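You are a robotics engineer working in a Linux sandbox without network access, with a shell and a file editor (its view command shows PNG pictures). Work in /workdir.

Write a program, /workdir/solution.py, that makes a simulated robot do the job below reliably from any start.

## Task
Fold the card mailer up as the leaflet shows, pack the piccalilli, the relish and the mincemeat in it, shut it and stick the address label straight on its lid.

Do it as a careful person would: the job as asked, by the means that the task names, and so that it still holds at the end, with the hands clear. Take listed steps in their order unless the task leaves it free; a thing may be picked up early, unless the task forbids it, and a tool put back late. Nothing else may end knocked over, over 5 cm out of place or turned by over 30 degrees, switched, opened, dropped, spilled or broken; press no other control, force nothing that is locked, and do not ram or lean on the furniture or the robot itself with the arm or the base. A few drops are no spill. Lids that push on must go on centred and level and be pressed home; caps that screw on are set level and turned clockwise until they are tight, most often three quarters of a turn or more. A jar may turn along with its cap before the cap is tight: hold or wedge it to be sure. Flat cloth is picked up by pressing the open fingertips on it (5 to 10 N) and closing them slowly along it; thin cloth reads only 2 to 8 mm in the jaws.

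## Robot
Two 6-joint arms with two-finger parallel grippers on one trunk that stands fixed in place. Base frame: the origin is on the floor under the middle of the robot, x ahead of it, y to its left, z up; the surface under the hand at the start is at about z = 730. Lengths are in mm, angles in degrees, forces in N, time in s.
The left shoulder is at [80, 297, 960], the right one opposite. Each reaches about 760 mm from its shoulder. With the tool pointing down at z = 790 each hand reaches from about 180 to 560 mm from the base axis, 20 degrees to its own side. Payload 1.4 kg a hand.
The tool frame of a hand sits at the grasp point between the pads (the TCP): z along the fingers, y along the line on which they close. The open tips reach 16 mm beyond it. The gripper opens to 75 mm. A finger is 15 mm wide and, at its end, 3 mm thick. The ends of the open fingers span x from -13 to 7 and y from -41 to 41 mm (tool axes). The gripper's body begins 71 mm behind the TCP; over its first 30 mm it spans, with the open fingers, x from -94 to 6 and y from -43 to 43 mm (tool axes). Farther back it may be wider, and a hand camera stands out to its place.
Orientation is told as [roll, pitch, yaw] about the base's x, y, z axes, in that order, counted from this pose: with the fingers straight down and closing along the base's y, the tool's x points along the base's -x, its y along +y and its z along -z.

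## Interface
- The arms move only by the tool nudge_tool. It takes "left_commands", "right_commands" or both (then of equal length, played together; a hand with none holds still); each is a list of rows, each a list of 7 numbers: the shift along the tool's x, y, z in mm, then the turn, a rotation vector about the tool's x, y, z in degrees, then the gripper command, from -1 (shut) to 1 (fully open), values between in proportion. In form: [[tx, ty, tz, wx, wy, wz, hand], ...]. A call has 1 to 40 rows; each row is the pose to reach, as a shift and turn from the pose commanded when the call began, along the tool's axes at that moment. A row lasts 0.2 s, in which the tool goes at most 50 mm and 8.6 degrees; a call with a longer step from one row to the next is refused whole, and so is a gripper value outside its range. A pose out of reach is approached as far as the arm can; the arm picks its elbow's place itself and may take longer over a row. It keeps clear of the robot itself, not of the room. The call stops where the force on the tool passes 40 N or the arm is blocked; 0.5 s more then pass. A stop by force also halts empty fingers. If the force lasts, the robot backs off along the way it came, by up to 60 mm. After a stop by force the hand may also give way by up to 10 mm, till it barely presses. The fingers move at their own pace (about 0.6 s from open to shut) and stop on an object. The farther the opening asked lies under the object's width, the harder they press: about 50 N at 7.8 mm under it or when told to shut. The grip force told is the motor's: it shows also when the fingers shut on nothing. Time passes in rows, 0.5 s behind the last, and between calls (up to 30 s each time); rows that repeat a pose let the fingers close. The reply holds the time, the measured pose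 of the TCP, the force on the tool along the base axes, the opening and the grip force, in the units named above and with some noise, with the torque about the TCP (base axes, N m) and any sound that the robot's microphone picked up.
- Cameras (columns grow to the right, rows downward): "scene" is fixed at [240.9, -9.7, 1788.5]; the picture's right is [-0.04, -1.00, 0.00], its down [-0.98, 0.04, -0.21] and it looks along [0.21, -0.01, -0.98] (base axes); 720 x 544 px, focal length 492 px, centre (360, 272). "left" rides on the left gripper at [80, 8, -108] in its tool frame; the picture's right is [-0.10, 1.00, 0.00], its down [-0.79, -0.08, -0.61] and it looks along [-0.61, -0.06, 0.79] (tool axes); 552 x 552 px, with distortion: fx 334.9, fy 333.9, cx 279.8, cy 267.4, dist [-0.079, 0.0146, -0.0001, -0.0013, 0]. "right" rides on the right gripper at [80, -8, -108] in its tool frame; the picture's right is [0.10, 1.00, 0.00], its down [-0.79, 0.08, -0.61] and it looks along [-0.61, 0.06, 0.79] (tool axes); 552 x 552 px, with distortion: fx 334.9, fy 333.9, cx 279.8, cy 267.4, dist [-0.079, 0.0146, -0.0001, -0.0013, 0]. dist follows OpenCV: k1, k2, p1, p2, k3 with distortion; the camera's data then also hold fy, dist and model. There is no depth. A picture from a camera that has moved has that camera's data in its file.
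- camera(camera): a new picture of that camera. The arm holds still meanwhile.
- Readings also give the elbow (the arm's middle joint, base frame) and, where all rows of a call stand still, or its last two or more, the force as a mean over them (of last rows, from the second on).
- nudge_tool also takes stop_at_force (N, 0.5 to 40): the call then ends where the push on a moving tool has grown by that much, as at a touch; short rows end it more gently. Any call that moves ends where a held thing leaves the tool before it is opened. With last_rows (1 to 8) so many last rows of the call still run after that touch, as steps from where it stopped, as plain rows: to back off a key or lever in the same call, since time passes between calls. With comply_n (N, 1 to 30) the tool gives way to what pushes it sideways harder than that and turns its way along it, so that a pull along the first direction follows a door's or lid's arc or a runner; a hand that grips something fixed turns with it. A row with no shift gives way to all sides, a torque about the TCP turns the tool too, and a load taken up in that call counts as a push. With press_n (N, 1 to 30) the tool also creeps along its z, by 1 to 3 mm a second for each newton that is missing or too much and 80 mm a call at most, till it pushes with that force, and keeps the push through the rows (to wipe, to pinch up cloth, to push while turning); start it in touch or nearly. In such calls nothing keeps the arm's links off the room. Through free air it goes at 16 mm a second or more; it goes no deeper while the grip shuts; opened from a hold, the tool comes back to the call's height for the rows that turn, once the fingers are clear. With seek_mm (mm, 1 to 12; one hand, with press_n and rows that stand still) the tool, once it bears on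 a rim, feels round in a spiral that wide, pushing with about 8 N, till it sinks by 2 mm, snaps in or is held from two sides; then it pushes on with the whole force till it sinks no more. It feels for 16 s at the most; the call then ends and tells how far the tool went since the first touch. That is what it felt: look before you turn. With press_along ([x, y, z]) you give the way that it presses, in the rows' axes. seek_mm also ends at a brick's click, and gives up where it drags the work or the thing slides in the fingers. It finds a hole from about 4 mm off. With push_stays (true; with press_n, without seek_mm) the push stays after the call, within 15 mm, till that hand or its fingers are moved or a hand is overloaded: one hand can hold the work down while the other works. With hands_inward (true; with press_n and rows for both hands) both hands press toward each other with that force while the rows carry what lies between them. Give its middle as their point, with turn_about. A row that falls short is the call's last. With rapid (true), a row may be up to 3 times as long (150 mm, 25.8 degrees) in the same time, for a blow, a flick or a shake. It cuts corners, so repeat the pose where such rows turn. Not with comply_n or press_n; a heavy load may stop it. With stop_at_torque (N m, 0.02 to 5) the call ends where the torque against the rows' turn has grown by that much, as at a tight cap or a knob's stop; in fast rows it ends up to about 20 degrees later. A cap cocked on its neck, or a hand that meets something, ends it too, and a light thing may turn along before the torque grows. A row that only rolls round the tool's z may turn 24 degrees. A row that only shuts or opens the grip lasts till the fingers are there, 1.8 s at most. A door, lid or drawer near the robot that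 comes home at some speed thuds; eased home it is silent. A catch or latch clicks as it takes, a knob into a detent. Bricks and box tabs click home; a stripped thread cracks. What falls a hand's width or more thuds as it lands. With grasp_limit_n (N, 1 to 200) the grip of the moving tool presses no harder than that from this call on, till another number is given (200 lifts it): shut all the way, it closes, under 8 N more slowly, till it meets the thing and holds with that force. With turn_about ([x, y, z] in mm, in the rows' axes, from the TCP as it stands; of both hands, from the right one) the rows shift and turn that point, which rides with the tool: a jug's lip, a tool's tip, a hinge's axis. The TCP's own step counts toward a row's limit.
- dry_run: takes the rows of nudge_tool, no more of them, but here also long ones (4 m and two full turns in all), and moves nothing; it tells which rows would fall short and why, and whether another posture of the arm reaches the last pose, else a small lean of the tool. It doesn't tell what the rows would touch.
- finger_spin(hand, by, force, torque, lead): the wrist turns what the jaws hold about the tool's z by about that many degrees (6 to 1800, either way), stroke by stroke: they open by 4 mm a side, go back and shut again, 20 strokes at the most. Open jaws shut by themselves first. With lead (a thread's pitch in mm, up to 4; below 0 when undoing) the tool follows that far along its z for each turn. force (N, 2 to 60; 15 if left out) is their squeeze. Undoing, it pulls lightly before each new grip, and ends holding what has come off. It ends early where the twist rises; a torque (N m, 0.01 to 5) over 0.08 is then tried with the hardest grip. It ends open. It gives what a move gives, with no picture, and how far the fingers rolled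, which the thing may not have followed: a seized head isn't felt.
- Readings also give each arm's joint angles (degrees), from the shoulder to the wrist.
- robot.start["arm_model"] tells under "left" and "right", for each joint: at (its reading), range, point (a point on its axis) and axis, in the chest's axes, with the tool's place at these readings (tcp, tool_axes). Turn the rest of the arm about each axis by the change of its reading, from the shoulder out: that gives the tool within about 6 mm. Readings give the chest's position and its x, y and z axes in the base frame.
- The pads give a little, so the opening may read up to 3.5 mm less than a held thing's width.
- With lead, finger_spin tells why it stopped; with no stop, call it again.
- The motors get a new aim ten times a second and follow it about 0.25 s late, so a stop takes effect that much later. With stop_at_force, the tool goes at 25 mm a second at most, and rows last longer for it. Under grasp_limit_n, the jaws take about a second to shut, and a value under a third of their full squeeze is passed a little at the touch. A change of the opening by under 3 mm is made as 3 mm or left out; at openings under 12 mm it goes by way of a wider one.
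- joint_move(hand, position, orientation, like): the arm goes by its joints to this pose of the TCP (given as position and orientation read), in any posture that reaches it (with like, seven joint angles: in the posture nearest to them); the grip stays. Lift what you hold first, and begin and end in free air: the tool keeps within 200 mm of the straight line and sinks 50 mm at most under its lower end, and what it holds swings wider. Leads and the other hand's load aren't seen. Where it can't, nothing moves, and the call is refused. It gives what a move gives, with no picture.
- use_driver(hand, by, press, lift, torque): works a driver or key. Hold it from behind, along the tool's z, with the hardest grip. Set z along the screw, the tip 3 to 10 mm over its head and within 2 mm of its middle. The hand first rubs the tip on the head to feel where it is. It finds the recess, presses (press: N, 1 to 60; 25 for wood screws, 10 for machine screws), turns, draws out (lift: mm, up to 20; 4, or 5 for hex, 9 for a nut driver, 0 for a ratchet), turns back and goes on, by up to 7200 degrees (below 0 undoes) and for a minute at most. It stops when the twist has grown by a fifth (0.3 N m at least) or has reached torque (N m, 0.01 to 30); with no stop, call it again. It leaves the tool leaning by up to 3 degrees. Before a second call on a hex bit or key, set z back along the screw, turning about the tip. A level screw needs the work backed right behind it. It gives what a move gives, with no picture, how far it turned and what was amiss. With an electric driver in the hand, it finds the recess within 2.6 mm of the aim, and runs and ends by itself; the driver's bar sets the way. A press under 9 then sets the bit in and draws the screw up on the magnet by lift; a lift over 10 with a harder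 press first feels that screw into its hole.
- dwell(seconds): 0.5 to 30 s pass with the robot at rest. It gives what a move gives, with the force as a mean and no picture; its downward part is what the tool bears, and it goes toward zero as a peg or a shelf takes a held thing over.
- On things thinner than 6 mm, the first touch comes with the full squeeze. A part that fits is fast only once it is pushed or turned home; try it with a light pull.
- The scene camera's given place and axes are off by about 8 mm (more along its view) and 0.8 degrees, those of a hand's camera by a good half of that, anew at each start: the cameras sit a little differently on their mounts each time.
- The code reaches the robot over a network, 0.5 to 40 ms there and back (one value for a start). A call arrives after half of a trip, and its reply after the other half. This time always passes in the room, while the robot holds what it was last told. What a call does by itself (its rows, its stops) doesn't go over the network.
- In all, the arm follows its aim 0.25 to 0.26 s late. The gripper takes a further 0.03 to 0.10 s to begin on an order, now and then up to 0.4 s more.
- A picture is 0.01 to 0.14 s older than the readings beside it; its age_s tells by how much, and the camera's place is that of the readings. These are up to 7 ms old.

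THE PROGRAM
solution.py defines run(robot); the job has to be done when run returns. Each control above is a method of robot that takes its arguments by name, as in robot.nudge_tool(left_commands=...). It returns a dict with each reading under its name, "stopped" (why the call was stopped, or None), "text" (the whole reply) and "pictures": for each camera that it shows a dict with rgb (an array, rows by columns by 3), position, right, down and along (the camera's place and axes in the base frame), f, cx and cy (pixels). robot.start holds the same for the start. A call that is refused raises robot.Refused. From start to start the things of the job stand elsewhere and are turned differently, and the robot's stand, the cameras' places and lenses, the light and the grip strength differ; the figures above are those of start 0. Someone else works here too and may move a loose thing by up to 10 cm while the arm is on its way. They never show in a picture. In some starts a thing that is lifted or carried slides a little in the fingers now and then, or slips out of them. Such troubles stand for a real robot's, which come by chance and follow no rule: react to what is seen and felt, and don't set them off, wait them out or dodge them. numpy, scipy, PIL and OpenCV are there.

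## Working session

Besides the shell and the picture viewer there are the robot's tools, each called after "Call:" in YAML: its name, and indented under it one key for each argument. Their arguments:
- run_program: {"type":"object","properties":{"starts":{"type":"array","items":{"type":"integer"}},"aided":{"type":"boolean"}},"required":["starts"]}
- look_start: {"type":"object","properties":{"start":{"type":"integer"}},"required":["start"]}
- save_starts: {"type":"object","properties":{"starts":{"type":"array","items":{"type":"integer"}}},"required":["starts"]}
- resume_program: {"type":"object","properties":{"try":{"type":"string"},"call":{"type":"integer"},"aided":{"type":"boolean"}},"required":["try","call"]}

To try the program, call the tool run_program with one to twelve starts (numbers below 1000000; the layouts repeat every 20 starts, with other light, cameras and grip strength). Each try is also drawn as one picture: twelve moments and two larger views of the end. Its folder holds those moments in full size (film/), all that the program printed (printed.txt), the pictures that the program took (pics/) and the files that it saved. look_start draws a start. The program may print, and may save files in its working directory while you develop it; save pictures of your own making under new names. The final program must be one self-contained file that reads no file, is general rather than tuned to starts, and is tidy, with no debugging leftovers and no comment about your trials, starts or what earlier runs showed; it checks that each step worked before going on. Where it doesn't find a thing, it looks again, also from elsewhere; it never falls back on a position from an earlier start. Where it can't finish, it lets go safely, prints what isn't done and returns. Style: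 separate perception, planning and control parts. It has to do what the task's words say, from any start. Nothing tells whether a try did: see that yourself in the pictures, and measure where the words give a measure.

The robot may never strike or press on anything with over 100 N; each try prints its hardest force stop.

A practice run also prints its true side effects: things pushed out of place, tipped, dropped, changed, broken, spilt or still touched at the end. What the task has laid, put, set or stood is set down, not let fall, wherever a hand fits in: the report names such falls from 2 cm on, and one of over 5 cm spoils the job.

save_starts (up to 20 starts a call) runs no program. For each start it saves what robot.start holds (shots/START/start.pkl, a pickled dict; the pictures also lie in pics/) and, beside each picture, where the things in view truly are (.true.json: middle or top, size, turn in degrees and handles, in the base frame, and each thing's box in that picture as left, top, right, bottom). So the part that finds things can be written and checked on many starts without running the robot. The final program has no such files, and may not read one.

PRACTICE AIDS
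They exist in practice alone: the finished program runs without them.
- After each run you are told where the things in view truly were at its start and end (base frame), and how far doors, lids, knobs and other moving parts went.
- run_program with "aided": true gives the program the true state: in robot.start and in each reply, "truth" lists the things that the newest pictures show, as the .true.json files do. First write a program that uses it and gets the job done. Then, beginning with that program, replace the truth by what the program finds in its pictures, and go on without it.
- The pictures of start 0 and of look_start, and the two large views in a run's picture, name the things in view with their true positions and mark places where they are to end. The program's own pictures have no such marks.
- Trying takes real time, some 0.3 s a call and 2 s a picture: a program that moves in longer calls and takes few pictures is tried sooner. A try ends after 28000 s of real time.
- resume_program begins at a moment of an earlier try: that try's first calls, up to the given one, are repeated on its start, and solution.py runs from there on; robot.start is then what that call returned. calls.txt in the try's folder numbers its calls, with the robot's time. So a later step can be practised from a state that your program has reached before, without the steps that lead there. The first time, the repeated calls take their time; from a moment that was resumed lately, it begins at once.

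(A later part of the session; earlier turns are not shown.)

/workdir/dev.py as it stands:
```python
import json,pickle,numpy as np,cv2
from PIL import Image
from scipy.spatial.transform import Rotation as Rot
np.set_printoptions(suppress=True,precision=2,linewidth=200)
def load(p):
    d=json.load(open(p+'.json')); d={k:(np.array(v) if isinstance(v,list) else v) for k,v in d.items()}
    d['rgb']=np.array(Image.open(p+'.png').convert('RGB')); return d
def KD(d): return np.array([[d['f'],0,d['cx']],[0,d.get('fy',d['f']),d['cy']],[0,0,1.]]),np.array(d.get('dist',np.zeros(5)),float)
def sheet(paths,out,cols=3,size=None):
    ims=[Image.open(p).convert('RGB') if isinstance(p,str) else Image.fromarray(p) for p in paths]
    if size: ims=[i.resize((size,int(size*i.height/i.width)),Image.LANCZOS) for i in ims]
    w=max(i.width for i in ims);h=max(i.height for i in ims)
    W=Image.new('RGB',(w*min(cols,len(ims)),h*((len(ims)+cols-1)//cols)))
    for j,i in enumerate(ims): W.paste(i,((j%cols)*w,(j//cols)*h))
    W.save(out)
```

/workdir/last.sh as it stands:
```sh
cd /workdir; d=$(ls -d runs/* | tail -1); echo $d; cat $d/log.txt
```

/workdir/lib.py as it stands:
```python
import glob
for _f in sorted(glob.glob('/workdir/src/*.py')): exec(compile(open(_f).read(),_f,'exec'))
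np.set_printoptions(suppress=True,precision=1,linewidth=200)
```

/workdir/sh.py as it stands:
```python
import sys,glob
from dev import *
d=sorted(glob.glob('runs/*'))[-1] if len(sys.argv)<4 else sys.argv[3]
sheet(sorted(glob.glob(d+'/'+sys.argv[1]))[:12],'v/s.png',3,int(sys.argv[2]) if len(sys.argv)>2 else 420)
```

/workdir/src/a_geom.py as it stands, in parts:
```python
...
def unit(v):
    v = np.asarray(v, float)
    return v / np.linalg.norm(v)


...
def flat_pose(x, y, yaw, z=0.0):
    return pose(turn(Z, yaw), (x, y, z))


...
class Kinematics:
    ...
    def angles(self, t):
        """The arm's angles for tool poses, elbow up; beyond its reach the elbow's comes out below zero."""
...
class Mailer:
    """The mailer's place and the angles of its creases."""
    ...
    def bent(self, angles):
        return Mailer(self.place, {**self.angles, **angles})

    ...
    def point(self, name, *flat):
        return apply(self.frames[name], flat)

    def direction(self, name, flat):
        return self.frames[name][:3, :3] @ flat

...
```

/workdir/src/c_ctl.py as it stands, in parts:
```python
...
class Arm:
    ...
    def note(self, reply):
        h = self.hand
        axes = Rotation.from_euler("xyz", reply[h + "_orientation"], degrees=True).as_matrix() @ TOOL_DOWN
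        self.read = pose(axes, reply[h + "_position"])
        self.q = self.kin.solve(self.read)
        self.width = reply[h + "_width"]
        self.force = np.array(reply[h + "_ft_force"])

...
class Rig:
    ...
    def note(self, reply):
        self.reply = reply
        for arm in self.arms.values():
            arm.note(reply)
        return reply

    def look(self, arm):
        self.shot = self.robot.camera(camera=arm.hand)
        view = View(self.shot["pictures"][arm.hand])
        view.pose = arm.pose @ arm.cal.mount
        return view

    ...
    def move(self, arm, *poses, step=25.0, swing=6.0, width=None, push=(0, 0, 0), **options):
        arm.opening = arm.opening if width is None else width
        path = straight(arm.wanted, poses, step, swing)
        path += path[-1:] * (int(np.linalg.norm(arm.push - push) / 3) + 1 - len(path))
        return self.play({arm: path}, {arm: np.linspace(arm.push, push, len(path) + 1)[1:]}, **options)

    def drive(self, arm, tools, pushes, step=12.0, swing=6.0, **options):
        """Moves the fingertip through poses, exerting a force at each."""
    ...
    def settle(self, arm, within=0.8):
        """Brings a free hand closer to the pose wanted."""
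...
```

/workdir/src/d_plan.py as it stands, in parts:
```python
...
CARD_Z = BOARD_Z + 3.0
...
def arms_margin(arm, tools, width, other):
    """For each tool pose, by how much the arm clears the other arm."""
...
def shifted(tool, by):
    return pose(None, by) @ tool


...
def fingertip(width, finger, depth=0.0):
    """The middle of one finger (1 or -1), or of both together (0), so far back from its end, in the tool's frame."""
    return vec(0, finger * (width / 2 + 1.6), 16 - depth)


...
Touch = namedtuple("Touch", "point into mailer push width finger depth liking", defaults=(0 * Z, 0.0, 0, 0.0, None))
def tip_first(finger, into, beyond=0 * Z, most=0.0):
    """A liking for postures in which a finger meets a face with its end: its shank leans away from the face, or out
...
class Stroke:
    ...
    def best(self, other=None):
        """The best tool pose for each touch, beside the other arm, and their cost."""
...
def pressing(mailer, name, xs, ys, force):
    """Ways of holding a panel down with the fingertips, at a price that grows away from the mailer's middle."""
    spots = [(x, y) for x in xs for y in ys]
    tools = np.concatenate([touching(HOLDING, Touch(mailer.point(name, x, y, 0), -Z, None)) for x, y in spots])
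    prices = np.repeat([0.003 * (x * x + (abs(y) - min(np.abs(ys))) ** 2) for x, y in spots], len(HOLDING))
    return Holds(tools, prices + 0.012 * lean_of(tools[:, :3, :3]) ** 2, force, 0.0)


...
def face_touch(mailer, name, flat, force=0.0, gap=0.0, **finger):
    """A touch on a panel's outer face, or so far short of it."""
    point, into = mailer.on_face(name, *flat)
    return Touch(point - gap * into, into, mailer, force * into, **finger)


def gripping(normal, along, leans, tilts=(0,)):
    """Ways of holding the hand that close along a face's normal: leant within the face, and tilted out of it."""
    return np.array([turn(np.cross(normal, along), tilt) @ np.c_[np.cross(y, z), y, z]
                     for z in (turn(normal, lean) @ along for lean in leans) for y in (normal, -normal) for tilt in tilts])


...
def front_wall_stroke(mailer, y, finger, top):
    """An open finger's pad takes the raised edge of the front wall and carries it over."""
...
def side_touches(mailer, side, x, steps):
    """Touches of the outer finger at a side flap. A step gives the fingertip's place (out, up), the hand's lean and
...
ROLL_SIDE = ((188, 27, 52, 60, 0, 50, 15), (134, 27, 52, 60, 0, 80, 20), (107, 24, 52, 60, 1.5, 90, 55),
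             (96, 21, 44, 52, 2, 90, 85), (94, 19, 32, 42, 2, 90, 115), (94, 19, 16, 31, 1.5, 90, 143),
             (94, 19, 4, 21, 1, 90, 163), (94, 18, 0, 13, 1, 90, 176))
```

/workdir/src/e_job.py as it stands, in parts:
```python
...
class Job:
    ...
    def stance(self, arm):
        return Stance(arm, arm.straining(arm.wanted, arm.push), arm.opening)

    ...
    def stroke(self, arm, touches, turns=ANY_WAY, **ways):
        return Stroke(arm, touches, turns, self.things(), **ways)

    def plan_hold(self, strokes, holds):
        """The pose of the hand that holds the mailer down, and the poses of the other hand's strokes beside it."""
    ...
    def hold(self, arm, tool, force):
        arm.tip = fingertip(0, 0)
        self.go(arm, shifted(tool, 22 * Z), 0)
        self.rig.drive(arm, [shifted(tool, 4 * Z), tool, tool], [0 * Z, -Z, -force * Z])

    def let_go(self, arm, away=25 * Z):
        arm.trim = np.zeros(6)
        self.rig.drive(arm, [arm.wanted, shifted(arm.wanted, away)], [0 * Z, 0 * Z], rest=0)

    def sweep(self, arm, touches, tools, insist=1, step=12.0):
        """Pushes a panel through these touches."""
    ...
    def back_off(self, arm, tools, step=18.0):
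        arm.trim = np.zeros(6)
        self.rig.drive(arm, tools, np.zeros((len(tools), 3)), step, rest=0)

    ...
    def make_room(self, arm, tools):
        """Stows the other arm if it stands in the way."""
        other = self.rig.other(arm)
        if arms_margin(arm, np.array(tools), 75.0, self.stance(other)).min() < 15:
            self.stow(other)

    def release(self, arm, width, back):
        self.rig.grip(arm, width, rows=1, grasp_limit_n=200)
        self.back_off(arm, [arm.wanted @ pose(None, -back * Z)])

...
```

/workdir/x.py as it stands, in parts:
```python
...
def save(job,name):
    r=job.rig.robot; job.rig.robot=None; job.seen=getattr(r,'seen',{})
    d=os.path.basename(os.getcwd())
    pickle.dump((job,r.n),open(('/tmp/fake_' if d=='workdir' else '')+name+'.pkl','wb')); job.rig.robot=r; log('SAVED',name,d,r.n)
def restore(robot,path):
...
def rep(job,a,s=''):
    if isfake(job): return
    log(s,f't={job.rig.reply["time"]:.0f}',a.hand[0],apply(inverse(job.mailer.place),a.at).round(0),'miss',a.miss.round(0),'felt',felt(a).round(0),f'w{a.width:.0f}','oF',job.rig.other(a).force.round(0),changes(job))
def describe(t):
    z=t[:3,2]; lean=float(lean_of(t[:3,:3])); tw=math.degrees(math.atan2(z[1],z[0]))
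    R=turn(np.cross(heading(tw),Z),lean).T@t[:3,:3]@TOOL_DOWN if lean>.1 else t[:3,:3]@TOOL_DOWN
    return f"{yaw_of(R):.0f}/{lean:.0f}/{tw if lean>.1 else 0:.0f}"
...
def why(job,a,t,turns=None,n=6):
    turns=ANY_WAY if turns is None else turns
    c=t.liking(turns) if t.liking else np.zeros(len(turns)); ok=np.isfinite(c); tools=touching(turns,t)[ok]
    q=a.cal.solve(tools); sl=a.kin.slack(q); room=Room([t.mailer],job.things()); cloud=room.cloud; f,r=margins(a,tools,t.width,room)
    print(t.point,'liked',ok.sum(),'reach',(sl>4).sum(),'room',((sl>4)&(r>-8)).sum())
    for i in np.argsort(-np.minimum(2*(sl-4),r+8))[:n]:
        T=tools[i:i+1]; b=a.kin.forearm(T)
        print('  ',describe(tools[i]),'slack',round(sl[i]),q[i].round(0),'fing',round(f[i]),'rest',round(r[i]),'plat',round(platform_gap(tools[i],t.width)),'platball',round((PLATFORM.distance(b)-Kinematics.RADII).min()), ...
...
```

Call:
resume_program:
  try: "035_start2"
  call: 87
  aided: true

```text
start 2: the program ran to its end; ended at 270 s after 16 calls; force stops 0; side effects: none; picture: runs/047_start2/film.png
truly, at the start (base frame, mm): card mailer middle [347.0, -30.0, 740.0], turned -90.0 degrees; piccalilli middle [340.0, 287.0, 758.0], turned 177.0 degrees; card mailer inside top [351.0, -30.0, 742.0], turned -90.0 degrees; relish middle [282.0, 208.0, 758.0], turned -91.0 degrees; mincemeat middle [600.0, 274.0, 758.0], turned -96.0 degrees; address label middle [461.0, -365.0, 814.0], turned -90.0 degrees; card mailer left inner wall middle [348.0, 147.0, 740.0], turned to -0.0 degrees (shut 90.0, open 0.0); card mailer right outer wall middle [346.0, -147.0, 740.0], turned to 0.0 degrees (shut 90.0, open 0.0); card mailer right front ear middle [270.0, -139.0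, 740.0], turned to -0.0 degrees (shut 90.0, open 0.0); card mailer front wall middle [269.0, -29.0, 740.0], turned to 0.0 degrees (shut 90.0, open 0.0); card mailer right wall top middle [346.0, -177.0, 740.0], turned to -0.0 degrees (shut 90.0, open 0.0); card mailer left wall top middle [348.0, 118.0, 740.0], turned to -0.0 degrees (shut 90.0, open 0.0); card mailer right inner wall middle [346.0, -206.0, 740.0], turned to -0.0 degrees (shut 90.0, open 0.0); card mailer right back ear middle [423.0, -140.0, 740.0], turned to 0.0 degrees (shut 90.0, open 0.0); card mailer left outer wall middle [347.0, 88.0, 740.0], turned to 0.0 degrees (shut 90.0, open 0.0); card mailer back wall middle [425.0, -30.0, 740.0], turned to -0.0 degrees (shut 90.0, open 0.0)
truly, at the end (base frame, mm): card mailer middle [406.0, -13.0, 740.0], turned -74.0 degrees; piccalilli middle [340.0, 287.0, 758.0], turned 177.0 degrees; card mailer inside top [410.0, -12.0, 742.0], turned -74.0 degrees; relish middle [282.0, 208.0, 758.0], turned -91.0 degrees; mincemeat middle [600.0, 274.0, 758.0], turned -96.0 degrees; address label middle [461.0, -365.0, 814.0], turned -90.0 degrees; card mailer left front ear middle [317.0, 76.0, 764.0], turned to -1.0 degrees (shut 90.0, open 0.0); card mailer front wall middle [347.0, -30.0, 765.0], turned to 68.4 degrees (shut 90.0, open 0.0); card mailer left outer wall middle [374.0, 100.0, 741.0], turned to 0.0 degrees (shut 90.0, open 0.0); card mailer right front ear middle [377.0, -136.0, 764.0], turned to -1.0 degrees (shut 90.0, open 0.0); card mailer left wall top middle [366.0, 128.0, 741.0], turned to -0.0 degrees (shut 90.0, open 0.0); parcel project board middle [414.0, -30.0, 734.0], turned -90.0 degrees; card mailer left back ear middle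 [447.0, 112.0, 753.0], turned to 0.0 degrees (shut 90.0, open 0.0); card mailer left inner wall middle [358.0, 156.0, 741.0], turned to -0.0 degrees (shut 90.0, open 0.0); card mailer back wall middle [478.0, 7.0, 754.0], turned to 30.3 degrees (shut 90.0, open 0.0); card mailer right outer wall middle [438.0, -127.0, 741.0], turned to 0.0 degrees (shut 90.0, open 0.0)
truly, parts that move: card mailer left inner wall turns from 90 (shut) to 0 (open) degrees: -0 at the start, -0 to -0 on the way, -0 at the end; card mailer right outer wall turns from 90 (shut) to 0 (open) degrees: 0 at the start, 0 to 0.1 on the way, 0 at the end; card mailer right front ear turns from 90 (shut) to 0 (open) degrees: -0 at the start, -4.6 to 0.1 on the way, -1 at the end; card mailer front wall turns from 90 (shut) to 0 (open) degrees: 0 at the start, 0 to 137.2 on the way, 68.4 at the end; card mailer right wall top turns from 90 (shut) to 0 (open) degrees: -0 at the start, -0 to -0 on the way, 0 at the end; card mailer left wall top turns from 90 (shut) to 0 (open) degrees: -0 at the start, -0 to -0 on the way, -0 at the end; card mailer right inner wall turns from 90 (shut) to 0 (open) degrees: -0 at the start, -0 to -0 on the way, -0 at the end; card mailer right back ear turns from 90 (shut) to 0 (open) degrees: 0 at the start, 0 to 0 on the way, -0 at the end
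```

```bash
sh /workdir/last.sh
```

```text
runs/047_start2
   hold l 16 0/30/-90
   push r 0 91/5/1 91/9/59
sweep t=250 r [-121.  -43.    4.] miss [-3. -1. -1.] felt [ 0.  0. -2.] w70 oF [-1.  1. 29.] M[348,-29,740] y-89 t0 bw=33 fw=10
sweep t=251 r [-109.  -47.    5.] miss [-4. -5. -1.] felt [ 4.  1. -0.] w70 oF [-0.  2. 31.] 
sweep t=255 r [-27. -41.  29.] miss [3. 1. 1.] felt [ 5.  0. -5.] w70 oF [-1.  2. 31.] fw=137 lfe=-5 rfe=-5
holder off t=259 r [  2. -35.  32.] miss [32.  7.  3.] felt [ 2.  0. -3.] w70 oF [-1. -1. -4.] M[373,-21,740] y-79 bw=32 fw=129
sweep t=260 r [-24. -47.  15.] miss [ 1. -5. -9.] felt [-2. -0. -3.] w40 oF [-1. -1. -3.] M[406,-13,740] y-74 fw=73
sweep t=261 r [-23. -46.   5.] miss [ -2.  -4. -14.] felt [-1. -0. -1.] w40 oF [-1. -1. -3.] fw=69
sweep t=263 r [-21. -46.   0.] miss [ -2.  -4. -15.] felt [-1. -0. -3.] w40 oF [-1. -1. -4.] fw=68
sweep t=264 r [-20. -45.  -2.] miss [ -4.  -3. -12.] felt [-1. -0. -8.] w40 oF [-1.  0. -3.] 
sweep t=265 r [-20. -45.  -1.] miss [-5. -3. -7.] felt [ -0.  -0. -17.] w40 oF [-0.  0. -4.] 
sweep t=266 r [-20. -44.  -0.] miss [-5. -2. -3.] felt [ -0.  -0. -27.] w40 oF [-0. -1. -3.] 
rest t=270 r [-47. -41.  67.] miss [ 3.  1. -2.] felt [-0. -0.  1.] w40 oF [-1. -1. -3.] bw=30
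observe 15.7 M[406, -13, 740] y-74 t0 bw=30 fw=68
SAVED f 047_start2 103
```

```bash
cd /workdir && cat > solution.py <<'EOF'
import sys; sys.path.insert(0,'/workdir')
from x import *
def run(robot):
    job=self=restore(robot,'035_start2/l'); rig=job.rig
    arm, holder, mailer = self.right, self.left, self.mailer
    touches = front_wall_stroke(mailer, -42, 1, 131)
    n=len(touches)
    hand=dict(width=50.0,finger=1,liking=touches[-1].liking)
    for a,f in ((141,8),(150,9),(158,11),(166,14),(172,20)):
        t=face_touch(mailer.bent({'front wall':a}),'front wall',(-88,-42),f,**hand)
        touches.append(t)
    turns = gripping(mailer.direction("base", X), -Z, range(-32, 33, 8), (-5, -9))
    hold, (tools,) = self.plan_hold([self.stroke(arm, touches, turns, upright=0.008, turning=10)],
                                    pressing(mailer, "base", (18, 26), (25, 40, 55), 28))
    self.make_room(arm,tools[:1])
    self.go(arm, shifted(tools[0], 25 * Z), 70)
    self.hold(holder, hold, 28)
    self.sweep(arm, touches[:1], tools[:1], 0, 8)
    self.sweep(arm, touches[1:2], tools[1:2], 0, 6)
    self.sweep(arm, touches[2:n], tools[2:n], 0, 6)
    for t,tool in zip(touches[n:],tools[n:]):
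        arm.opening=t.width
        self.sweep(arm,[t],[tool],0,4)
    self.back_off(arm, tools[-2:6:-1] + [shifted(tools[7], 45 * Z)]); rep(job,arm,'rest')
    self.let_go(holder)
    job.observe(); save(job,'f')
if __name__=='__main__': run(None)
EOF
python solution.py
```

```text
   hold l 17 0/30/-90
   push r 0 91/5/1 91/9/1 91/5/1 91/9/59
SAVED f workdir 101
```

Call:
resume_program:
  try: "035_start2"
  call: 87
  aided: true

```text
start 2: the program ran to its end; ended at 269 s after 15 calls; force stops 0; side effects: none; picture: runs/048_start2/film.png
truly, at the start (base frame, mm): card mailer middle [347.0, -30.0, 740.0], turned -90.0 degrees; piccalilli middle [340.0, 287.0, 758.0], turned 177.0 degrees; card mailer inside top [351.0, -30.0, 742.0], turned -90.0 degrees; relish middle [282.0, 208.0, 758.0], turned -91.0 degrees; mincemeat middle [600.0, 274.0, 758.0], turned -96.0 degrees; address label middle [461.0, -365.0, 814.0], turned -90.0 degrees; card mailer left inner wall middle [348.0, 147.0, 740.0], turned to -0.0 degrees (shut 90.0, open 0.0); card mailer right outer wall middle [346.0, -147.0, 740.0], turned to 0.0 degrees (shut 90.0, open 0.0); card mailer right front ear middle [270.0, -139.0, 740.0], turned to -0.0 degrees (shut 90.0, open 0.0); card mailer front wall middle [269.0, -29.0, 740.0], turned to 0.0 degrees (shut 90.0, open 0.0); card mailer right wall top middle [346.0, -177.0, 740.0], turned to -0.0 degrees (shut 90.0, open 0.0); card mailer left wall top middle [348.0, 118.0, 740.0], turned to -0.0 degrees (shut 90.0, open 0.0); card mailer right inner wall middle [346.0, -206.0, 740.0], turned to -0.0 degrees (shut 90.0, open 0.0); card mailer right back ear middle [423.0, -140.0, 740.0], turned to 0.0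 degrees (shut 90.0, open 0.0); card mailer left outer wall middle [347.0, 88.0, 740.0], turned to 0.0 degrees (shut 90.0, open 0.0); card mailer back wall middle [425.0, -30.0, 740.0], turned to -0.0 degrees (shut 90.0, open 0.0)
truly, at the end (base frame, mm): card mailer middle [348.0, -29.0, 740.0], turned -89.0 degrees; card mailer inside top [352.0, -29.0, 742.0], turned -89.0 degrees; relish middle [282.0, 208.0, 758.0], turned -91.0 degrees; mincemeat middle [600.0, 274.0, 758.0], turned -96.0 degrees; address label middle [461.0, -365.0, 814.0], turned -90.0 degrees; card mailer left outer wall middle [347.0, 89.0, 741.0], turned to 0.3 degrees (shut 90.0, open 0.0); card mailer left back ear middle [419.0, 82.0, 754.0], turned to 0.0 degrees (shut 90.0, open 0.0); card mailer back wall middle [422.0, -28.0, 755.0], turned to 33.1 degrees (shut 90.0, open 0.0); parcel project board middle [414.0, -30.0, 734.0], turned -90.0 degrees; card mailer front wall middle [298.0, -30.0, 767.0], turned to 92.4 degrees (shut 90.0, open 0.0); card mailer left front ear middle [282.0, 74.0, 766.0], turned to -41.0 degrees (shut 90.0, open 0.0); card mailer left wall top middle [346.0, 118.0, 741.0], turned to -0.0 degrees (shut 90.0, open 0.0); card mailer right front ear middle [285.0, -134.0, 766.0], turned to -41.0 degrees (shut 90.0, open 0.0); card mailer left lid wing middle [485.0, 72.0, 798.0], turned to -0.0 degrees (shut 90.0, open 0.0); card mailer right outer wall middle [350.0, -146.0, 741.0], turned to 0.2 degrees (shut 90.0, open 0.0); card mailer left inner wall middle [346.0, 147.0, 741.0], turned to -0.0 degrees (shut 90.0, open 0.0)
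truly, parts that move: card mailer left inner wall turns from 90 (shut) to 0 (open) degrees: -0 at the start, -0 to -0 on the way, -0 at the end; card mailer right outer wall turns from 90 (shut) to 0 (open) degrees: 0 at the start, 0 to 0.2 on the way, 0.2 at the end; card mailer right front ear turns from 90 (shut) to 0 (open) degrees: -0 at the start, -78.9 to 0.1 on the way, -41 at the end; card mailer front wall turns from 90 (shut) to 0 (open) degrees: 0 at the start, 0 to 161.7 on the way, 92.4 at the end; card mailer right wall top turns from 90 (shut) to 0 (open) degrees: -0 at the start, -0 to -0 on the way, -0 at the end; card mailer left wall top turns from 90 (shut) to 0 (open) degrees: -0 at the start, -0 to -0 on the way, -0 at the end; card mailer right inner wall turns from 90 (shut) to 0 (open) degrees: -0 at the start, -0 to -0 on the way, -0 at the end; card mailer right back ear turns from 90 (shut) to 0 (open) degrees: 0 at the start, 0 to 0 on the way, 0 at the end
```

```bash
sh /workdir/last.sh
```

```text
runs/048_start2
   hold l 17 0/30/-90
   push r 0 91/5/1 91/9/1 91/5/1 91/9/59
sweep t=250 r [-120.  -43.    5.] miss [-2. -1. -1.] felt [ 0.  0. -2.] w70 oF [-1.  1. 30.] M[348,-29,740] y-89 t0 bw=33 fw=10
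sweep t=251 r [-109.  -44.    4.] miss [-4. -2. -2.] felt [4. 0. 0.] w70 oF [-0.  1. 31.] 
sweep t=256 r [-25. -43.  30.] miss [ 5. -1.  2.] felt [ 5.  0. -5.] w70 oF [-0.  0. 32.] fw=138 lfe=-5 rfe=-5
sweep t=257 r [-20. -43.  27.] miss [ 5. -1.  3.] felt [ 5.  0. -8.] w50 oF [ 0.  1. 31.] fw=144 lfe=-19 rfe=-19
sweep t=258 r [-19. -43.  25.] miss [ 3. -1.  6.] felt [  4.   0. -11.] w51 oF [-0.  1. 30.] fw=147 lfe=-27 rfe=-27
sweep t=259 r [-17. -43.  23.] miss [ 2. -1.  8.] felt [  4.   1. -15.] w51 oF [-0.  1. 30.] fw=150 lfe=-40 rfe=-40
sweep t=260 r [-13. -42.  17.] miss [4. 0. 6.] felt [  4.   0. -17.] w50 oF [ 0.  0. 31.] fw=161 lfe=-76 rfe=-76
sweep t=262 r [-12. -41.  16.] miss [ 3.  1. 10.] felt [  3.   1. -25.] w50 oF [-0.  1. 30.] fw=162 lfe=-79 rfe=-79
rest t=266 r [-42. -38.  79.] miss [ 4.  4. -2.] felt [-0. -1.  1.] w50 oF [ 0.  0. 30.] fw=93 lfe=-41 rfe=-41
observe 0.6 M[348, -29, 740] y-89 t0 bw=33 fw=92 lfe=-41 rfe=-41
SAVED f 048_start2 102
```

```bash
cd /workdir && tail -n 16 runs/045_start2/log.txt | cut -c1-200; tail -n 8 runs/044_start2/log.txt | cut -c1-200; ls runs/045_start2 runs/045_start2/pics | head -40
```

```text
carry t=399 l [-49.  48.  25.] miss [ 3. -0.  6.] felt [ 0. -1. -8.] w3 oF [-1. -1. -2.] M[357,-26,742] y-88 t1 fw=86 rfe=72 riw=14 row=23 rwt=23
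sweep t=402 r [-20. -91.  41.] miss [0. 2. 1.] felt [-0.  1.  2.] w0 oF [-3.  4.  8.] M[356,-26,740] t0 fw=89 rbe=90 rfe=91 row=90 rwt=8
back t=404 r [ -21. -171.   48.] miss [-1. -1. -3.] felt [-0. -1.  1.] w0 oF [-2.  5.  6.] rbe=85 rfe=85 row=46
SAVED back 045_start2 152
sweep t=406 r [ -23. -189.   25.] miss [-3. -1. -2.] felt [0. 0. 1.] w60 oF [-4.  5.  7.] row=48
sweep t=408 r [ -24. -134.   25.] miss [-4. -1. -2.] felt [ 0. -0.  0.] w60 oF [-3.  5.  6.] rfe=89 row=83 rwt=9
sweep t=410 r [ -24. -111.   23.] miss [-4. -4. -1.] felt [ 0.  4. -2.] w60 oF [-2.  4.  6.] rbe=92 rfe=93 riw=11 row=91 rwt=30
sweep t=411 r [-21. -89.  28.] miss [-1.  7.  7.] felt [ 0.  2. -4.] w52 oF [-3.  6.  6.] rbe=96 rfe=95 riw=12 rwt=57
sweep t=412 r [-20. -89.  30.] miss [-0.  5. 11.] felt [ 1.  5. -9.] w42 oF [-2.  5.  8.] M[356,-25,740] rbe=97 rfe=105 riw=38 rwt=56
sweep t=414 r [-21. -89.  30.] miss [-1.  5. 11.] felt [ 1.  3. -8.] w31 oF [-3.  4.  6.] rbe=92 rfe=92 riw=90 row=90 rwt=37
sweep t=415 r [-19. -89.  35.] miss [ 1.  5. 16.] felt [-1.  1. -8.] w23 oF [-3.  5.  7.] rbe=89 rfe=89 riw=106 row=89 rwt=34
sweep t=416 r [-21. -86.  36.] miss [-1.  8. 18.] felt [-1.  1. -9.] w20 oF [-3.  5.  6.] M[356,-25,742] t2 fw=90 rbe=90 riw=114 rwt=33
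squeeze t=418 r [-20. -86.  35.] miss [-0. 10. 17.] felt [-0. -1. -8.] w19 oF [-2.  4.  6.] M[356,-25,741] t1 fw=89 rfe=90 riw=115 row=90 rwt=34
observe 0.6 M[357, -24, 740] y-89 t0 fw=73 lbe=77 lfe=83 rbe=85 rfe=85 riw=70 row=59 rwt=32
SAVED right 045_start2 167
time 423.6
sweep t=410 r [ -21. -100.   28.] miss [-1. -6.  9.] felt [ -0.   9. -10.] w41 M[355, -13, 740] y-88 t0 fw=89 lbe=77 lfe=83 rbe=98 rfe=116 riw=4 row=91 rwt=60
sweep t=411 r [-21. -98.  41.] miss [-1. -4. 22.] felt [ -0.   9. -18.] w33 M[355, -13, 740] y-88 t0 fw=89 lbe=77 lfe=83 rbe=100 rfe=117 riw=5 row=92 rwt=65
sweep t=413 r [-21. -90.  54.] miss [-1.  4. 35.] felt [ -2.   4. -17.] w22 M[355, -13, 740] y-88 t0 fw=89 lbe=77 lfe=83 rbe=100 rfe=115 riw=5 row=91 rwt=66
sweep t=414 r [-20. -81.  57.] miss [-0. 13. 39.] felt [ -1.   1. -19.] w13 M[355, -13, 740] y-88 t0 fw=89 lbe=77 lfe=83 rbe=100 rfe=109 riw=6 row=91 rwt=67
squeeze t=415 r [-20. -76.  56.] miss [-0. 20. 38.] felt [ -1.  -1. -17.] w0 M[355, -13, 740] y-88 t0 fw=89 lbe=77 lfe=83 rbe=99 rfe=89 riw=2 row=89 rwt=71
observe -2.3 M[361, 1, 741] y-92 t1 fw=73 lbe=77 lfe=83 rbe=85 rfe=85 riw=2 row=65 rwt=41
SAVED right 044_start2 167
time 421.1
runs/045_start2:
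back.pkl
calls.txt
film
film.png
log.txt
pics
printed.txt
right.pkl
solution.py

runs/045_start2/pics:
181_scene.json
181_scene.png
210_scene.json
210_scene.png
```

```bash
cd /workdir && cat >> src/d_plan.py <<'EOF'


def ear_press(mailer, side):
    """The open fingertips stand on the two ears of one side and draw them together, which rights both walls."""
    s, touches = SIDES[side], []
    for share in (0, 0.25, 0.5, 0.75, 1):
        bent = mailer.bent({wall: mailer.angles[wall] + (91 - mailer.angles[wall]) * share
                            for wall in ("front wall", "back wall")})
        front, back = (bent.point(f"{side} {end} ear", e * 90.7, s * 126.3, -THICK / 2)
                       for end, e in (("front", -1), ("back", 1)))
        touches.append(Touch((front + back) / 2, 0 * Z, bent, -(12 + 8 * share) * Z,
                             min(np.linalg.norm(back - front) - 3.2, 75)))
    return touches, unit((back - front) * (1, 1, 0) + 40 * mailer.direction("base", X))
EOF
cat > solution.py <<'EOF'
import sys; sys.path.insert(0,'/workdir')
from x import *
def run(robot):
    job=self=restore(robot,'045_start2/back'); rig=job.rig
    arm, holder = self.right, self.left
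    rig.move(holder, holder.wanted); self.release(holder, 50, 50)
    self.observe({'front wall':73,'right outer wall':46}); mailer=self.mailer
    touches,line=ear_press(mailer,'left')
    tools,cost=self.stroke(holder,touches,gripping(line,-Z,(-8,0,8)),turning=5).best(self.stance(arm))
    self.note('ears',holder,cost,tools)
    holder.tip=fingertip(0,0)
    self.go(holder,shifted(tools[0],20*Z),touches[0].width)
    rig.move(holder,shifted(tools[0],7*Z)); rig.settle(holder); rep(job,holder,'above')
    if robot: rig.look(holder)
    for t,tool in zip(touches,tools):
        holder.opening=t.width; rig.drive(holder,[tool],[t.push],rest=2); rep(job,holder,'press')
    if robot: rig.look(holder)
    save(job,'held')
    mailer=touches[-1].mailer
    rolling=side_touches(mailer,'right',-20,ROLL_SIDE)
    turns = gripping(mailer.direction("base", Y), -Z, range(-40, 41, 5), range(-56, 57, 4))
    second,cost=self.stroke(arm,rolling,turns,turning=22).best(self.stance(holder)); self.note('roll',arm,cost,second)
    for touch, tool in zip(rolling, second):
        arm.opening = touch.width
        self.sweep(arm, [touch], [tool], 0, 8)
    rig.move(arm, shifted(arm.wanted, mailer.direction("base", arm.side * 2 * Y)), width=0, rest=4)
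    self.report(arm, "squeeze")
    if robot: rig.look(holder); rig.look(arm)
    save(job,'squeezed')
    self.release(arm, 30, 50); self.report(arm,'released')
if __name__=='__main__': run(None)
EOF
python solution.py
```

```text
Traceback (most recent call last):
  File "/workdir/solution.py", line 31, in <module>
    if __name__=='__main__': run(None)
                             ~~~^^^^^^
  File "/workdir/solution.py", line 9, in run
    tools,cost=self.stroke(holder,touches,gripping(line,-Z,(-8,0,8)),turning=5).best(self.stance(arm))
               ~~~~~~~~~~~^^^^^^^^^^^^^^^^^^^^^^^^^^^^^^^^^^^^^^^^^^^^^^^^^^^^^
  File "/workdir/src/e_job.py", line 49, in stroke
    return Stroke(arm, touches, turns, self.things(), **ways)
  File "/workdir/src/d_plan.py", line 223, in __init__
    raise Trouble(f"the {arm.hand} hand has no room at {np.round(touch.point)}")
lib.Trouble: the left hand has no room at [347.  65. 779.]
```

```bash
cd /workdir && cat > t.py <<'EOF'
from x import *
job=restore(None,'045_start2/back'); m=job.mailer.bent({'front wall':73,'right outer wall':46})
touches,line=ear_press(m,'left'); print(line,[round(t.width) for t in touches])
why(job,job.left,touches[-1],gripping(line,-Z,(-8,0,8),(-6,0,6)),8)
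EOF
python t.py
```

```text
[1.  0.1 0. ] [66, 54, 42, 32, 22]
[347.4  65.1 779. ] liked 18 reach 9 room 1
   -86/10/-49 slack 52 [ 43.  32. 108.  31.  88. -43.] fing -1 rest -7 plat 132 platball 168 body [10.] ball [8.]
   -86/8/-86 slack 51 [ 41.  35. 102.  37.  83. -44.] fing -7 rest -12 plat 141 platball 185 body [0.] ball [3.]
   -86/6/4 slack 49 [ 46.  37. 100.  39.  93. -40.] fing -1 rest -13 plat 133 platball 167 body [8.] ball [-3.]
   -85/10/-122 slack 43 [ 39.  39.  96.  45.  79. -46.] fing -13 rest -14 plat 151 platball 201 body [0.] ball [-4.]
   -86/0/0 slack 42 [ 43.  41.  94.  46.  89. -42.] fing -7 rest -20 plat 142 platball 184 body [0.] ball [-7.]
   95/10/-122 slack -5 [ 29.  32. 113.  37.  79. 123.] fing -9 rest -12 plat 143 platball 189 body [0.] ball [39.]
   -86/6/-176 slack 35 [ 42.  44.  88.  53.  85. -44.] fing -12 rest -27 plat 152 platball 200 body [0.] ball [-12.]
   -86/10/131 slack 26 [ 44.  50.  79.  62.  90. -42.] fing -13 rest -29 plat 153 platball 198 body [0.] ball [-23.]
```

```bash
cd /workdir && sed -i 's/gripping(line,-Z,(-8,0,8)),turning=5)/gripping(line,-Z,(-12,-6,0,6,12),(-10,-7,-3,0,3,7,10)),turning=6,upright=0.05)/' solution.py && python solution.py
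```

```text
   ears l 14 -86/0/0 -86/3/4 -86/7/4 -86/10/4
SAVED held workdir 162
   roll r 288 -2/52/84 -4/53/78 -8/47/63 -7/40/49 -5/43/19 -1/35/6 1/40/1
   ARMS right -18 169
   ARMS right -10 170
SAVED squeezed workdir 171
   PLATFORM gap right -18
```

```bash
cd /workdir && cat > t.py <<'EOF'
from x import *
job=restore(None,'/tmp/fake_held'); m=job.mailer.bent({'front wall':91,'back wall':91})
turns = gripping(m.direction("base", Y), -Z, range(-40, 41, 5), range(-56, 57, 4))
for x in (-20,-30):
  rolling=side_touches(m,'right',x,ROLL_SIDE)
  st=job.stroke(job.right,rolling,turns,turning=22)
  for t,(tools,c) in zip(rolling,st.options):
    am=arms_margin(job.right,tools,t.width,job.stance(job.left))
    print([(describe(tools[i]),round(c[i]),round(am[i])) for i in range(min(4,len(c)))])
EOF
python t.py
```

```text
Traceback (most recent call last):
  File "/workdir/t.py", line 2, in <module>
    job=restore(None,'/tmp/fake_held'); m=job.mailer.bent({'front wall':91,'back wall':91})
  File "/workdir/x.py", line 28, in restore
    job,n=pickle.load(open('/workdir/runs/'+path+'.pkl' if path[0]!='/' else path,'rb'))
                      ~~~~^^^^^^^^^^^^^^^^^^^^^^^^^^^^^^^^^^^^^^^^^^^^^^^^^^^^^^^^^^^^^
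FileNotFoundError: [Errno 2] No such file or directory: '/tmp/fake_held'
```

```bash
cd /workdir && sed -i "s#/tmp/fake_held#/tmp/fake_held.pkl#" t.py && python t.py
```

```text
[('1/52/91', 5, 130), ('-2/52/84', 5, 130), ('-4/53/78', 6, 131), ('-7/54/72', 6, 131)]
[('-7/54/72', 8, 88), ('-4/53/78', 8, 88), ('-2/52/84', 8, 88), ('1/52/91', 8, 88)]
[('-4/53/78', 6, 70), ('-2/52/84', 7, 69), ('-7/54/72', 7, 70), ('-9/55/66', 12, 69)]
[('-8/47/63', 8, 59), ('-6/46/69', 12, 59), ('-10/49/57', 14, 60), ('-3/45/76', 138, 58)]
[('-7/40/49', 8, 47), ('-5/37/56', 16, 47), ('-8/43/43', 18, 47)]
[('-5/43/19', 55, 27), ('-3/29/31', 133, 11), ('-4/34/26', 137, 16), ('-5/38/22', 152, 23)]
[('-0/30/7', 208, -19), ('-0/25/9', 215, -28), ('-1/35/6', 231, -6), ('-0/20/11', 240, -32)]
[('1/25/1', 279, -38), ('1/30/1', 279, -27), ('1/35/1', 296, -13), ('1/20/1', 302, -43)]
[('1/52/91', 5, 132), ('-2/52/84', 5, 132), ('3/52/97', 5, 131), ('-4/53/78', 6, 132)]
[('1/52/91', 8, 90), ('-2/52/84', 8, 90), ('3/52/97', 8, 89), ('-4/53/78', 8, 90)]
[('-4/53/78', 6, 70), ('-2/52/84', 6, 70), ('-7/54/72', 8, 69), ('-9/55/66', 15, 68)]
[('-6/46/69', 9, 59), ('-8/47/63', 11, 60), ('-3/45/76', 25, 58)]
[('-5/37/56', 6, 46), ('-7/40/49', 18, 47), ('-4/35/64', 19, 46)]
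[('-2/25/38', 4, 9), ('-3/29/31', 12, 13), ('-2/22/46', 19, 9), ('-4/34/26', 45, 20)]
[('-0/20/11', 190, -31), ('-0/25/9', 250, -24), ('-0/30/7', 374, -12)]
[('1/20/1', 45, -41), ('1/25/1', 64, -33), ('1/30/1', 334, -19)]
```

```bash
cd /workdir && sed -i 's/gripping(line,-Z,(-12,-6,0,6,12),/gripping(line,-Z,(-18,),/; s/side_touches(mailer,.right.,-20,/side_touches(mailer,"right",-24,/' solution.py && python solution.py
```

```text
   ears l 41 -86/18/-86 -86/18/-77 -87/19/-65 -87/21/-58
SAVED held workdir 162
   roll r 39 -2/52/84 -4/53/78 -8/47/63 -7/40/49 -3/29/31 -0/25/9 1/25/1
SAVED squeezed workdir 171
```

Call:
resume_program:
  try: "045_start2"
  call: 152
  aided: true

```text
start 2: the program ran to its end; ended at 437 s after 29 calls; force stops 0; side effects: parcel right inner is still touched; parcel left side is still touched; parcel left roll is still touched; picture: runs/049_start2/film.png
truly, at the start (base frame, mm): card mailer middle [347.0, -30.0, 740.0], turned -90.0 degrees; piccalilli middle [340.0, 287.0, 758.0], turned 177.0 degrees; card mailer inside top [351.0, -30.0, 742.0], turned -90.0 degrees; relish middle [282.0, 208.0, 758.0], turned -91.0 degrees; mincemeat middle [600.0, 274.0, 758.0], turned -96.0 degrees; address label middle [461.0, -365.0, 814.0], turned -90.0 degrees; card mailer left inner wall middle [348.0, 147.0, 740.0], turned to -0.0 degrees (shut 90.0, open 0.0); card mailer right outer wall middle [346.0, -147.0, 740.0], turned to 0.0 degrees (shut 90.0, open 0.0); card mailer right front ear middle [270.0, -139.0, 740.0], turned to -0.0 degrees (shut 90.0, open 0.0); card mailer front wall middle [269.0, -29.0, 740.0], turned to 0.0 degrees (shut 90.0, open 0.0); card mailer right wall top middle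 [346.0, -177.0, 740.0], turned to -0.0 degrees (shut 90.0, open 0.0); card mailer left wall top middle [348.0, 118.0, 740.0], turned to -0.0 degrees (shut 90.0, open 0.0); card mailer right inner wall middle [346.0, -206.0, 740.0], turned to -0.0 degrees (shut 90.0, open 0.0); card mailer right back ear middle [423.0, -140.0, 740.0], turned to 0.0 degrees (shut 90.0, open 0.0); card mailer left outer wall middle [347.0, 88.0, 740.0], turned to 0.0 degrees (shut 90.0, open 0.0); card mailer back wall middle [425.0, -30.0, 740.0], turned to -0.0 degrees (shut 90.0, open 0.0)
truly, at the end (base frame, mm): card mailer middle [360.0, -27.0, 740.0], turned -86.0 degrees; card mailer inside top [364.0, -27.0, 742.0], turned -86.0 degrees; relish middle [282.0, 208.0, 758.0], turned -91.0 degrees; mincemeat middle [600.0, 274.0, 758.0], turned -96.0 degrees; address label middle [461.0, -365.0, 814.0], turned -90.0 degrees; card mailer right front ear middle [319.0, -113.0, 774.0], turned to 100.5 degrees (shut 90.0, open 0.0); card mailer left wall top middle [351.0, 120.0, 741.0], turned to 0.5 degrees (shut 90.0, open 0.0); card mailer left front ear middle [308.0, 60.0, 774.0], turned to 83.0 degrees (shut 90.0, open 0.0); card mailer left outer wall middle [353.0, 90.0, 740.0], turned to -0.0 degrees (shut 90.0, open 0.0); card mailer right inner wall middle [365.0, -97.0, 801.0], turned to -24.8 degrees (shut 90.0, open 0.0); card mailer right wall top middle [366.0, -124.0, 792.0], turned to 105.1 degrees (shut 90.0, open 0.0); card mailer left inner wall middle [349.0, 149.0, 741.0], turned to 0.5 degrees (shut 90.0, open 0.0); card mailer right outer wall middle [366.0, -123.0, 767.0], turned to 79.0 degrees (shut 90.0, open 0.0); card mailer front wall middle [294.0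, -31.0, 762.0], turned to 56.9 degrees (shut 90.0, open 0.0); card mailer left back ear middle [407.0, 75.0, 772.0], turned to 59.4 degrees (shut 90.0, open 0.0); card mailer right back ear middle [417.0, -105.0, 774.0], turned to 105.4 degrees (shut 90.0, open 0.0)
truly, parts that move: card mailer left inner wall turns from 90 (shut) to 0 (open) degrees: -0 at the start, -0 to 0.5 on the way, 0.5 at the end; card mailer right outer wall turns from 90 (shut) to 0 (open) degrees: 0 at the start, 0 to 120.4 on the way, 79 at the end; card mailer right front ear turns from 90 (shut) to 0 (open) degrees: -0 at the start, -0 to 165.2 on the way, 100.5 at the end; card mailer front wall turns from 90 (shut) to 0 (open) degrees: 0 at the start, 0 to 89.7 on the way, 56.9 at the end; card mailer right wall top turns from 90 (shut) to 0 (open) degrees: -0 at the start, -0 to 168.4 on the way, 105.1 at the end; card mailer left wall top turns from 90 (shut) to 0 (open) degrees: -0 at the start, -0.4 to 0.7 on the way, 0.5 at the end; card mailer right inner wall turns from 90 (shut) to 0 (open) degrees: -0 at the start, -65.8 to 13.6 on the way, -24.8 at the end; card mailer right back ear turns from 90 (shut) to 0 (open) degrees: 0 at the start, 0 to 165 on the way, 105.4 at the end
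```

```bash
cd /workdir; sh last.sh; python sh.py 'pics/*t.png' 420
```

```text
runs/049_start2
observe 1.7 M[356, -26, 740] y-89 t0 bw=56 fw=73 lbe=77 lfe=83 rbe=85 rfe=85 row=46 rwt=8
   ears l 41 -85/18/-85 -85/18/-75 -86/19/-64 -86/21/-57
above t=415 l [ 8. 93. 57.] miss [ 0. -1.  0.] felt [ 0. -0. -1.] w64 oF [ 2.  0. -4.] M[356,-26,740] y-89 t0 bw=56 lbe=77 lfe=83 rfe=85 row=46
press t=417 l [ -9. 117.  39.] miss [-18.  22. -10.] felt [ -0.  -2. -10.] w64 oF [ 1.  2. -4.] M[360,-27,753] y-87 t8 lbe=43 low=8 rbe=85 row=45 rwt=8
press t=418 l [ -7. 115.  38.] miss [-14.  20. -10.] felt [ -0.  -2. -13.] w53 oF [ 2.  1. -4.] M[360,-27,749] t5 lbe=44 low=6
press t=420 l [ -7. 113.  34.] miss [-12.  18. -11.] felt [ -1.  -1. -14.] w42 oF [ 2.  1. -4.] M[359,-28,743] t1 rbe=88 row=44
press t=421 l [-46. 133.   3.] miss [-49.  38. -38.] felt [-0.  0. -3.] w32 oF [ 2. -0. -4.] M[359,-28,740] t0 fw=73 lbe=59 rbe=85
press t=422 l [-48. 134.   0.] miss [-49.  39. -37.] felt [-1.  0. -7.] w23 oF [ 2.  1. -3.] M[359,-28,741]
SAVED held 049_start2 168
   roll r 17 -1/52/85 -3/53/79 -6/47/64 -6/40/50 -2/29/32 1/25/10 2/25/2
sweep t=423 r [ -20. -190.   27.] miss [ 4. -2. -0.] felt [-0.  1.  0.] w60 oF [ 4. -2.  5.] row=51
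sweep t=425 r [ -27. -135.   26.] miss [-3. -1. -1.] felt [ 0.  0. -0.] w60 oF [ 5. -2.  6.] rfe=88 row=86
sweep t=427 r [ -33. -106.   26.] miss [-9.  1.  2.] felt [ 1.  3. -2.] w60 oF [ 4. -3.  6.] M[360,-27,743] t1 bw=67 fw=72 rfe=124 riw=9 row=99
sweep t=428 r [-31. -90.  25.] miss [-7.  6.  4.] felt [ 2.  3. -4.] w52 oF [ 4. -2.  6.] M[360,-27,740] y-86 t0 bw=64 fw=68 rfe=148 riw=11 row=106
sweep t=430 r [-27. -86.  28.] miss [-3.  8.  9.] felt [ 3.  5. -8.] w42 oF [ 4. -2.  7.] bw=59 fw=60 rfe=152 riw=10 row=111
sweep t=431 r [-25. -82.  27.] miss [-1. 12.  8.] felt [ 3.  2. -7.] w31 oF [ 4. -3.  6.] bw=50 fw=50 rfe=155 riw=7 row=117
sweep t=432 r [-24. -77.  33.] miss [-0. 17. 14.] felt [  4.   1. -11.] w22 oF [ 4. -2.  6.] bw=49 rfe=162 riw=-2 row=118
sweep t=433 r [-23. -74.  35.] miss [ 0. 20. 17.] felt [  5.   1. -13.] w16 oF [ 2. -2.  5.] bw=48 fw=49 rfe=163 riw=-32 row=119
squeeze t=435 r [-22. -75.  37.] miss [ 1. 21. 19.] felt [  6.  -0. -15.] w8 oF [ 3. -2.  6.] bw=46 fw=47 rfe=165 riw=-66 row=120
SAVED squeezed 049_start2 179
released t=437 r [-38. -91.  65.] miss [7. 5. 1.] felt [-2. -1.  2.] w30 oF [ 4. -1.  6.] fw=57 rbe=106 rfe=101 riw=-25 row=79 rwt=105
```

View /workdir/v/s.png

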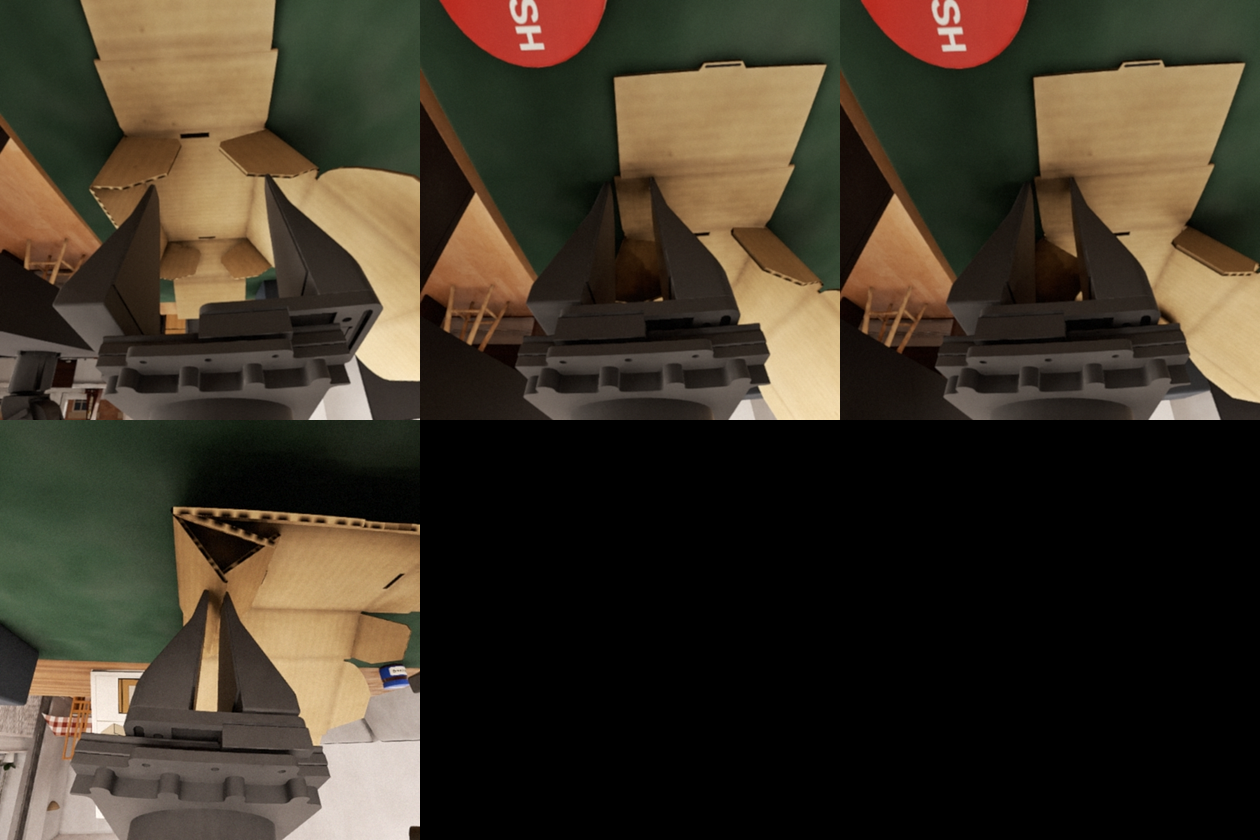

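```bash
cd /workdir && python - <<'EOF'
import re
s=open('src/d_plan.py').read()
s=s[:s.index('\n\ndef ear_press')]
open('src/d_plan.py','w').write(s)
EOF
cat > t.py <<'EOF'
from x import *
job=restore(None,'035_start2/b')
job.things=lambda: np.array([[900.,0,0]])
for xy in ((350,-30),(375,20),(375,-155),(445,-60)):
  m=Mailer(flat_pose(*xy,0,CARD_Z),{'front wall':12,'back wall':68})
  for arm in (job.right,job.left):
    ts=[]
    for a,f,g in ((68,0,12),(85,2,0),(105,4,0),(125,6,0),(145,10,0),(160,18,0)):
        b=m.bent({'back wall':a,'left back ear':min(0,(136-a)*3),'right back ear':min(0,(136-a)*3)})
        ts.append(face_touch(b,'back wall',(92,arm.side*70),f,g,liking=tip_first(0,b.direction('back wall',Z),most=0.3)))
    try:
        tools,c=job.stroke(arm,ts).best(); job.note(str(xy),arm,c,tools)
    except Trouble as e: print(xy,e)
EOF
python t.py
```

```text
   (350, -30) r 7 -20/45/120 0/32/120 0/22/100 -0/22/120 -0/12/120
   (350, -30) l 6 20/45/-120 -0/32/-120 0/22/-100 -0/22/-120 0/12/-120
   (375, 20) r 13 -40/45/120 -20/45/120 0/32/120 -0/22/120 -0/12/120
   (375, 20) l 15 40/45/-120 20/45/-120 -0/32/-120 -0/22/-120 0/12/-120
   (375, -155) r 21 -20/58/100 0/32/120 0/22/100 -0/22/120 -0/12/120
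   (375, -155) l 20 20/58/-100 -0/32/-100 0/22/-100 -0/12/-100
(445, -60) the right hand has no room at [ 524. -130.  773.]
(445, -60) the left hand has no room at [524.  10. 773.]
```

```bash
cd /workdir && cat runs/046_start2/log.txt | cut -c1-170; grep -h "bw=" runs/035_start2/log.txt | grep -o "^[a-z]* t=[0-9]*\|bw=[0-9]*\| lid=[-0-9]*\|fw=[0-9]*" | tr '\n' ' '
```

```text
   hold l 2 -120/0/0
   push r 0 -60/12/20 -60/12/40 -60/12/60 -60/12/40 -60/12/60
sweep t=294 r [-84. -43.  28.] miss [ 1. -3.  0.] felt [ 0.  1. -2.] w0 oF [-0. -0. 24.] M[348,-29,740] y-90 t0 bw=68 fw=73
sweep t=296 r [-47. -44.  30.] miss [-18.  -5.  -1.] felt [ 6.  1. -7.] w0 oF [ 1. -1. 24.] y-89 fw=117 lfe=-28
  rest t=298 r [-90. -40.  24.] miss [-4. -0. -4.] felt [ 1. -1.  2.] w0 oF [ 0. -1. 25.] fw=73 lfe=-10
sweep t=300 r [-44. -41.  35.] miss [-16.  -1.   5.] felt [ 6.  1. -9.] w0 oF [ 1. -0. 24.] fw=117 lfe=-27
  rest t=310 r [-91. -41.  26.] miss [-5. -1. -2.] felt [ 1. -0.  1.] w0 oF [ 0.  0. 24.] M[349,-28,740] fw=73 lfe=-13
sweep t=313 r [-44. -39.  29.] miss [-23.   1.   7.] felt [  7.   1. -13.] w0 oF [ 2.  0. 23.] fw=121 lfe=-37
  rest t=315 r [-90. -42.  26.] miss [-5. -2. -2.] felt [ 1.  0. -1.] w0 oF [ 1. -0. 24.] fw=73 lfe=-16
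sweep t=318 r [-54. -43.  11.] miss [-37.  -3.  -4.] felt [  8.  -0. -14.] w0 oF [ 2. -0. 24.] fw=123 lfe=-40
  rest t=320 r [-91. -41.  26.] miss [-6. -1. -2.] felt [ 1. -0. -0.] w0 oF [-0. -0. 23.] fw=73 lfe=-18
sweep t=324 r [-25. -38.  21.] miss [-11.   2.  13.] felt [  5.   3. -27.] w0 oF [ 2.  1. 23.] M[350,-28,740] bw=67 fw=148 lfe=-59 rfe=-16
  rest t=327 r [-88. -41.  27.] miss [-2. -1. -2.] felt [ 1.  0. -1.] w0 oF [ 2.  2. 24.] fw=147 lfe=-57 rfe=-26
observe 1.1 M[350, -29, 740] y-89 t0 bw=67 fw=86 lfe=-30 rfe=-10
SAVED b 046_start2 124
sweep t=217 bw=77 fw=10  lid=12 bw=33 fw=10 sweep t=239 bw=33 fw=10 sweep t=240 bw=33 fw=10 sweep t=246 bw=33 fw=138 bw=33 fw=73 sweep t=267 bw=80  lid=8 bw=68 sweep t=303 bw=68 fw=57 sweep t=317 bw=64 fw=57 bw=60 fw=57 sweep t=342 bw=60 fw=57 sweep t=356 bw=49 fw=57 bw=49 fw=57 
```

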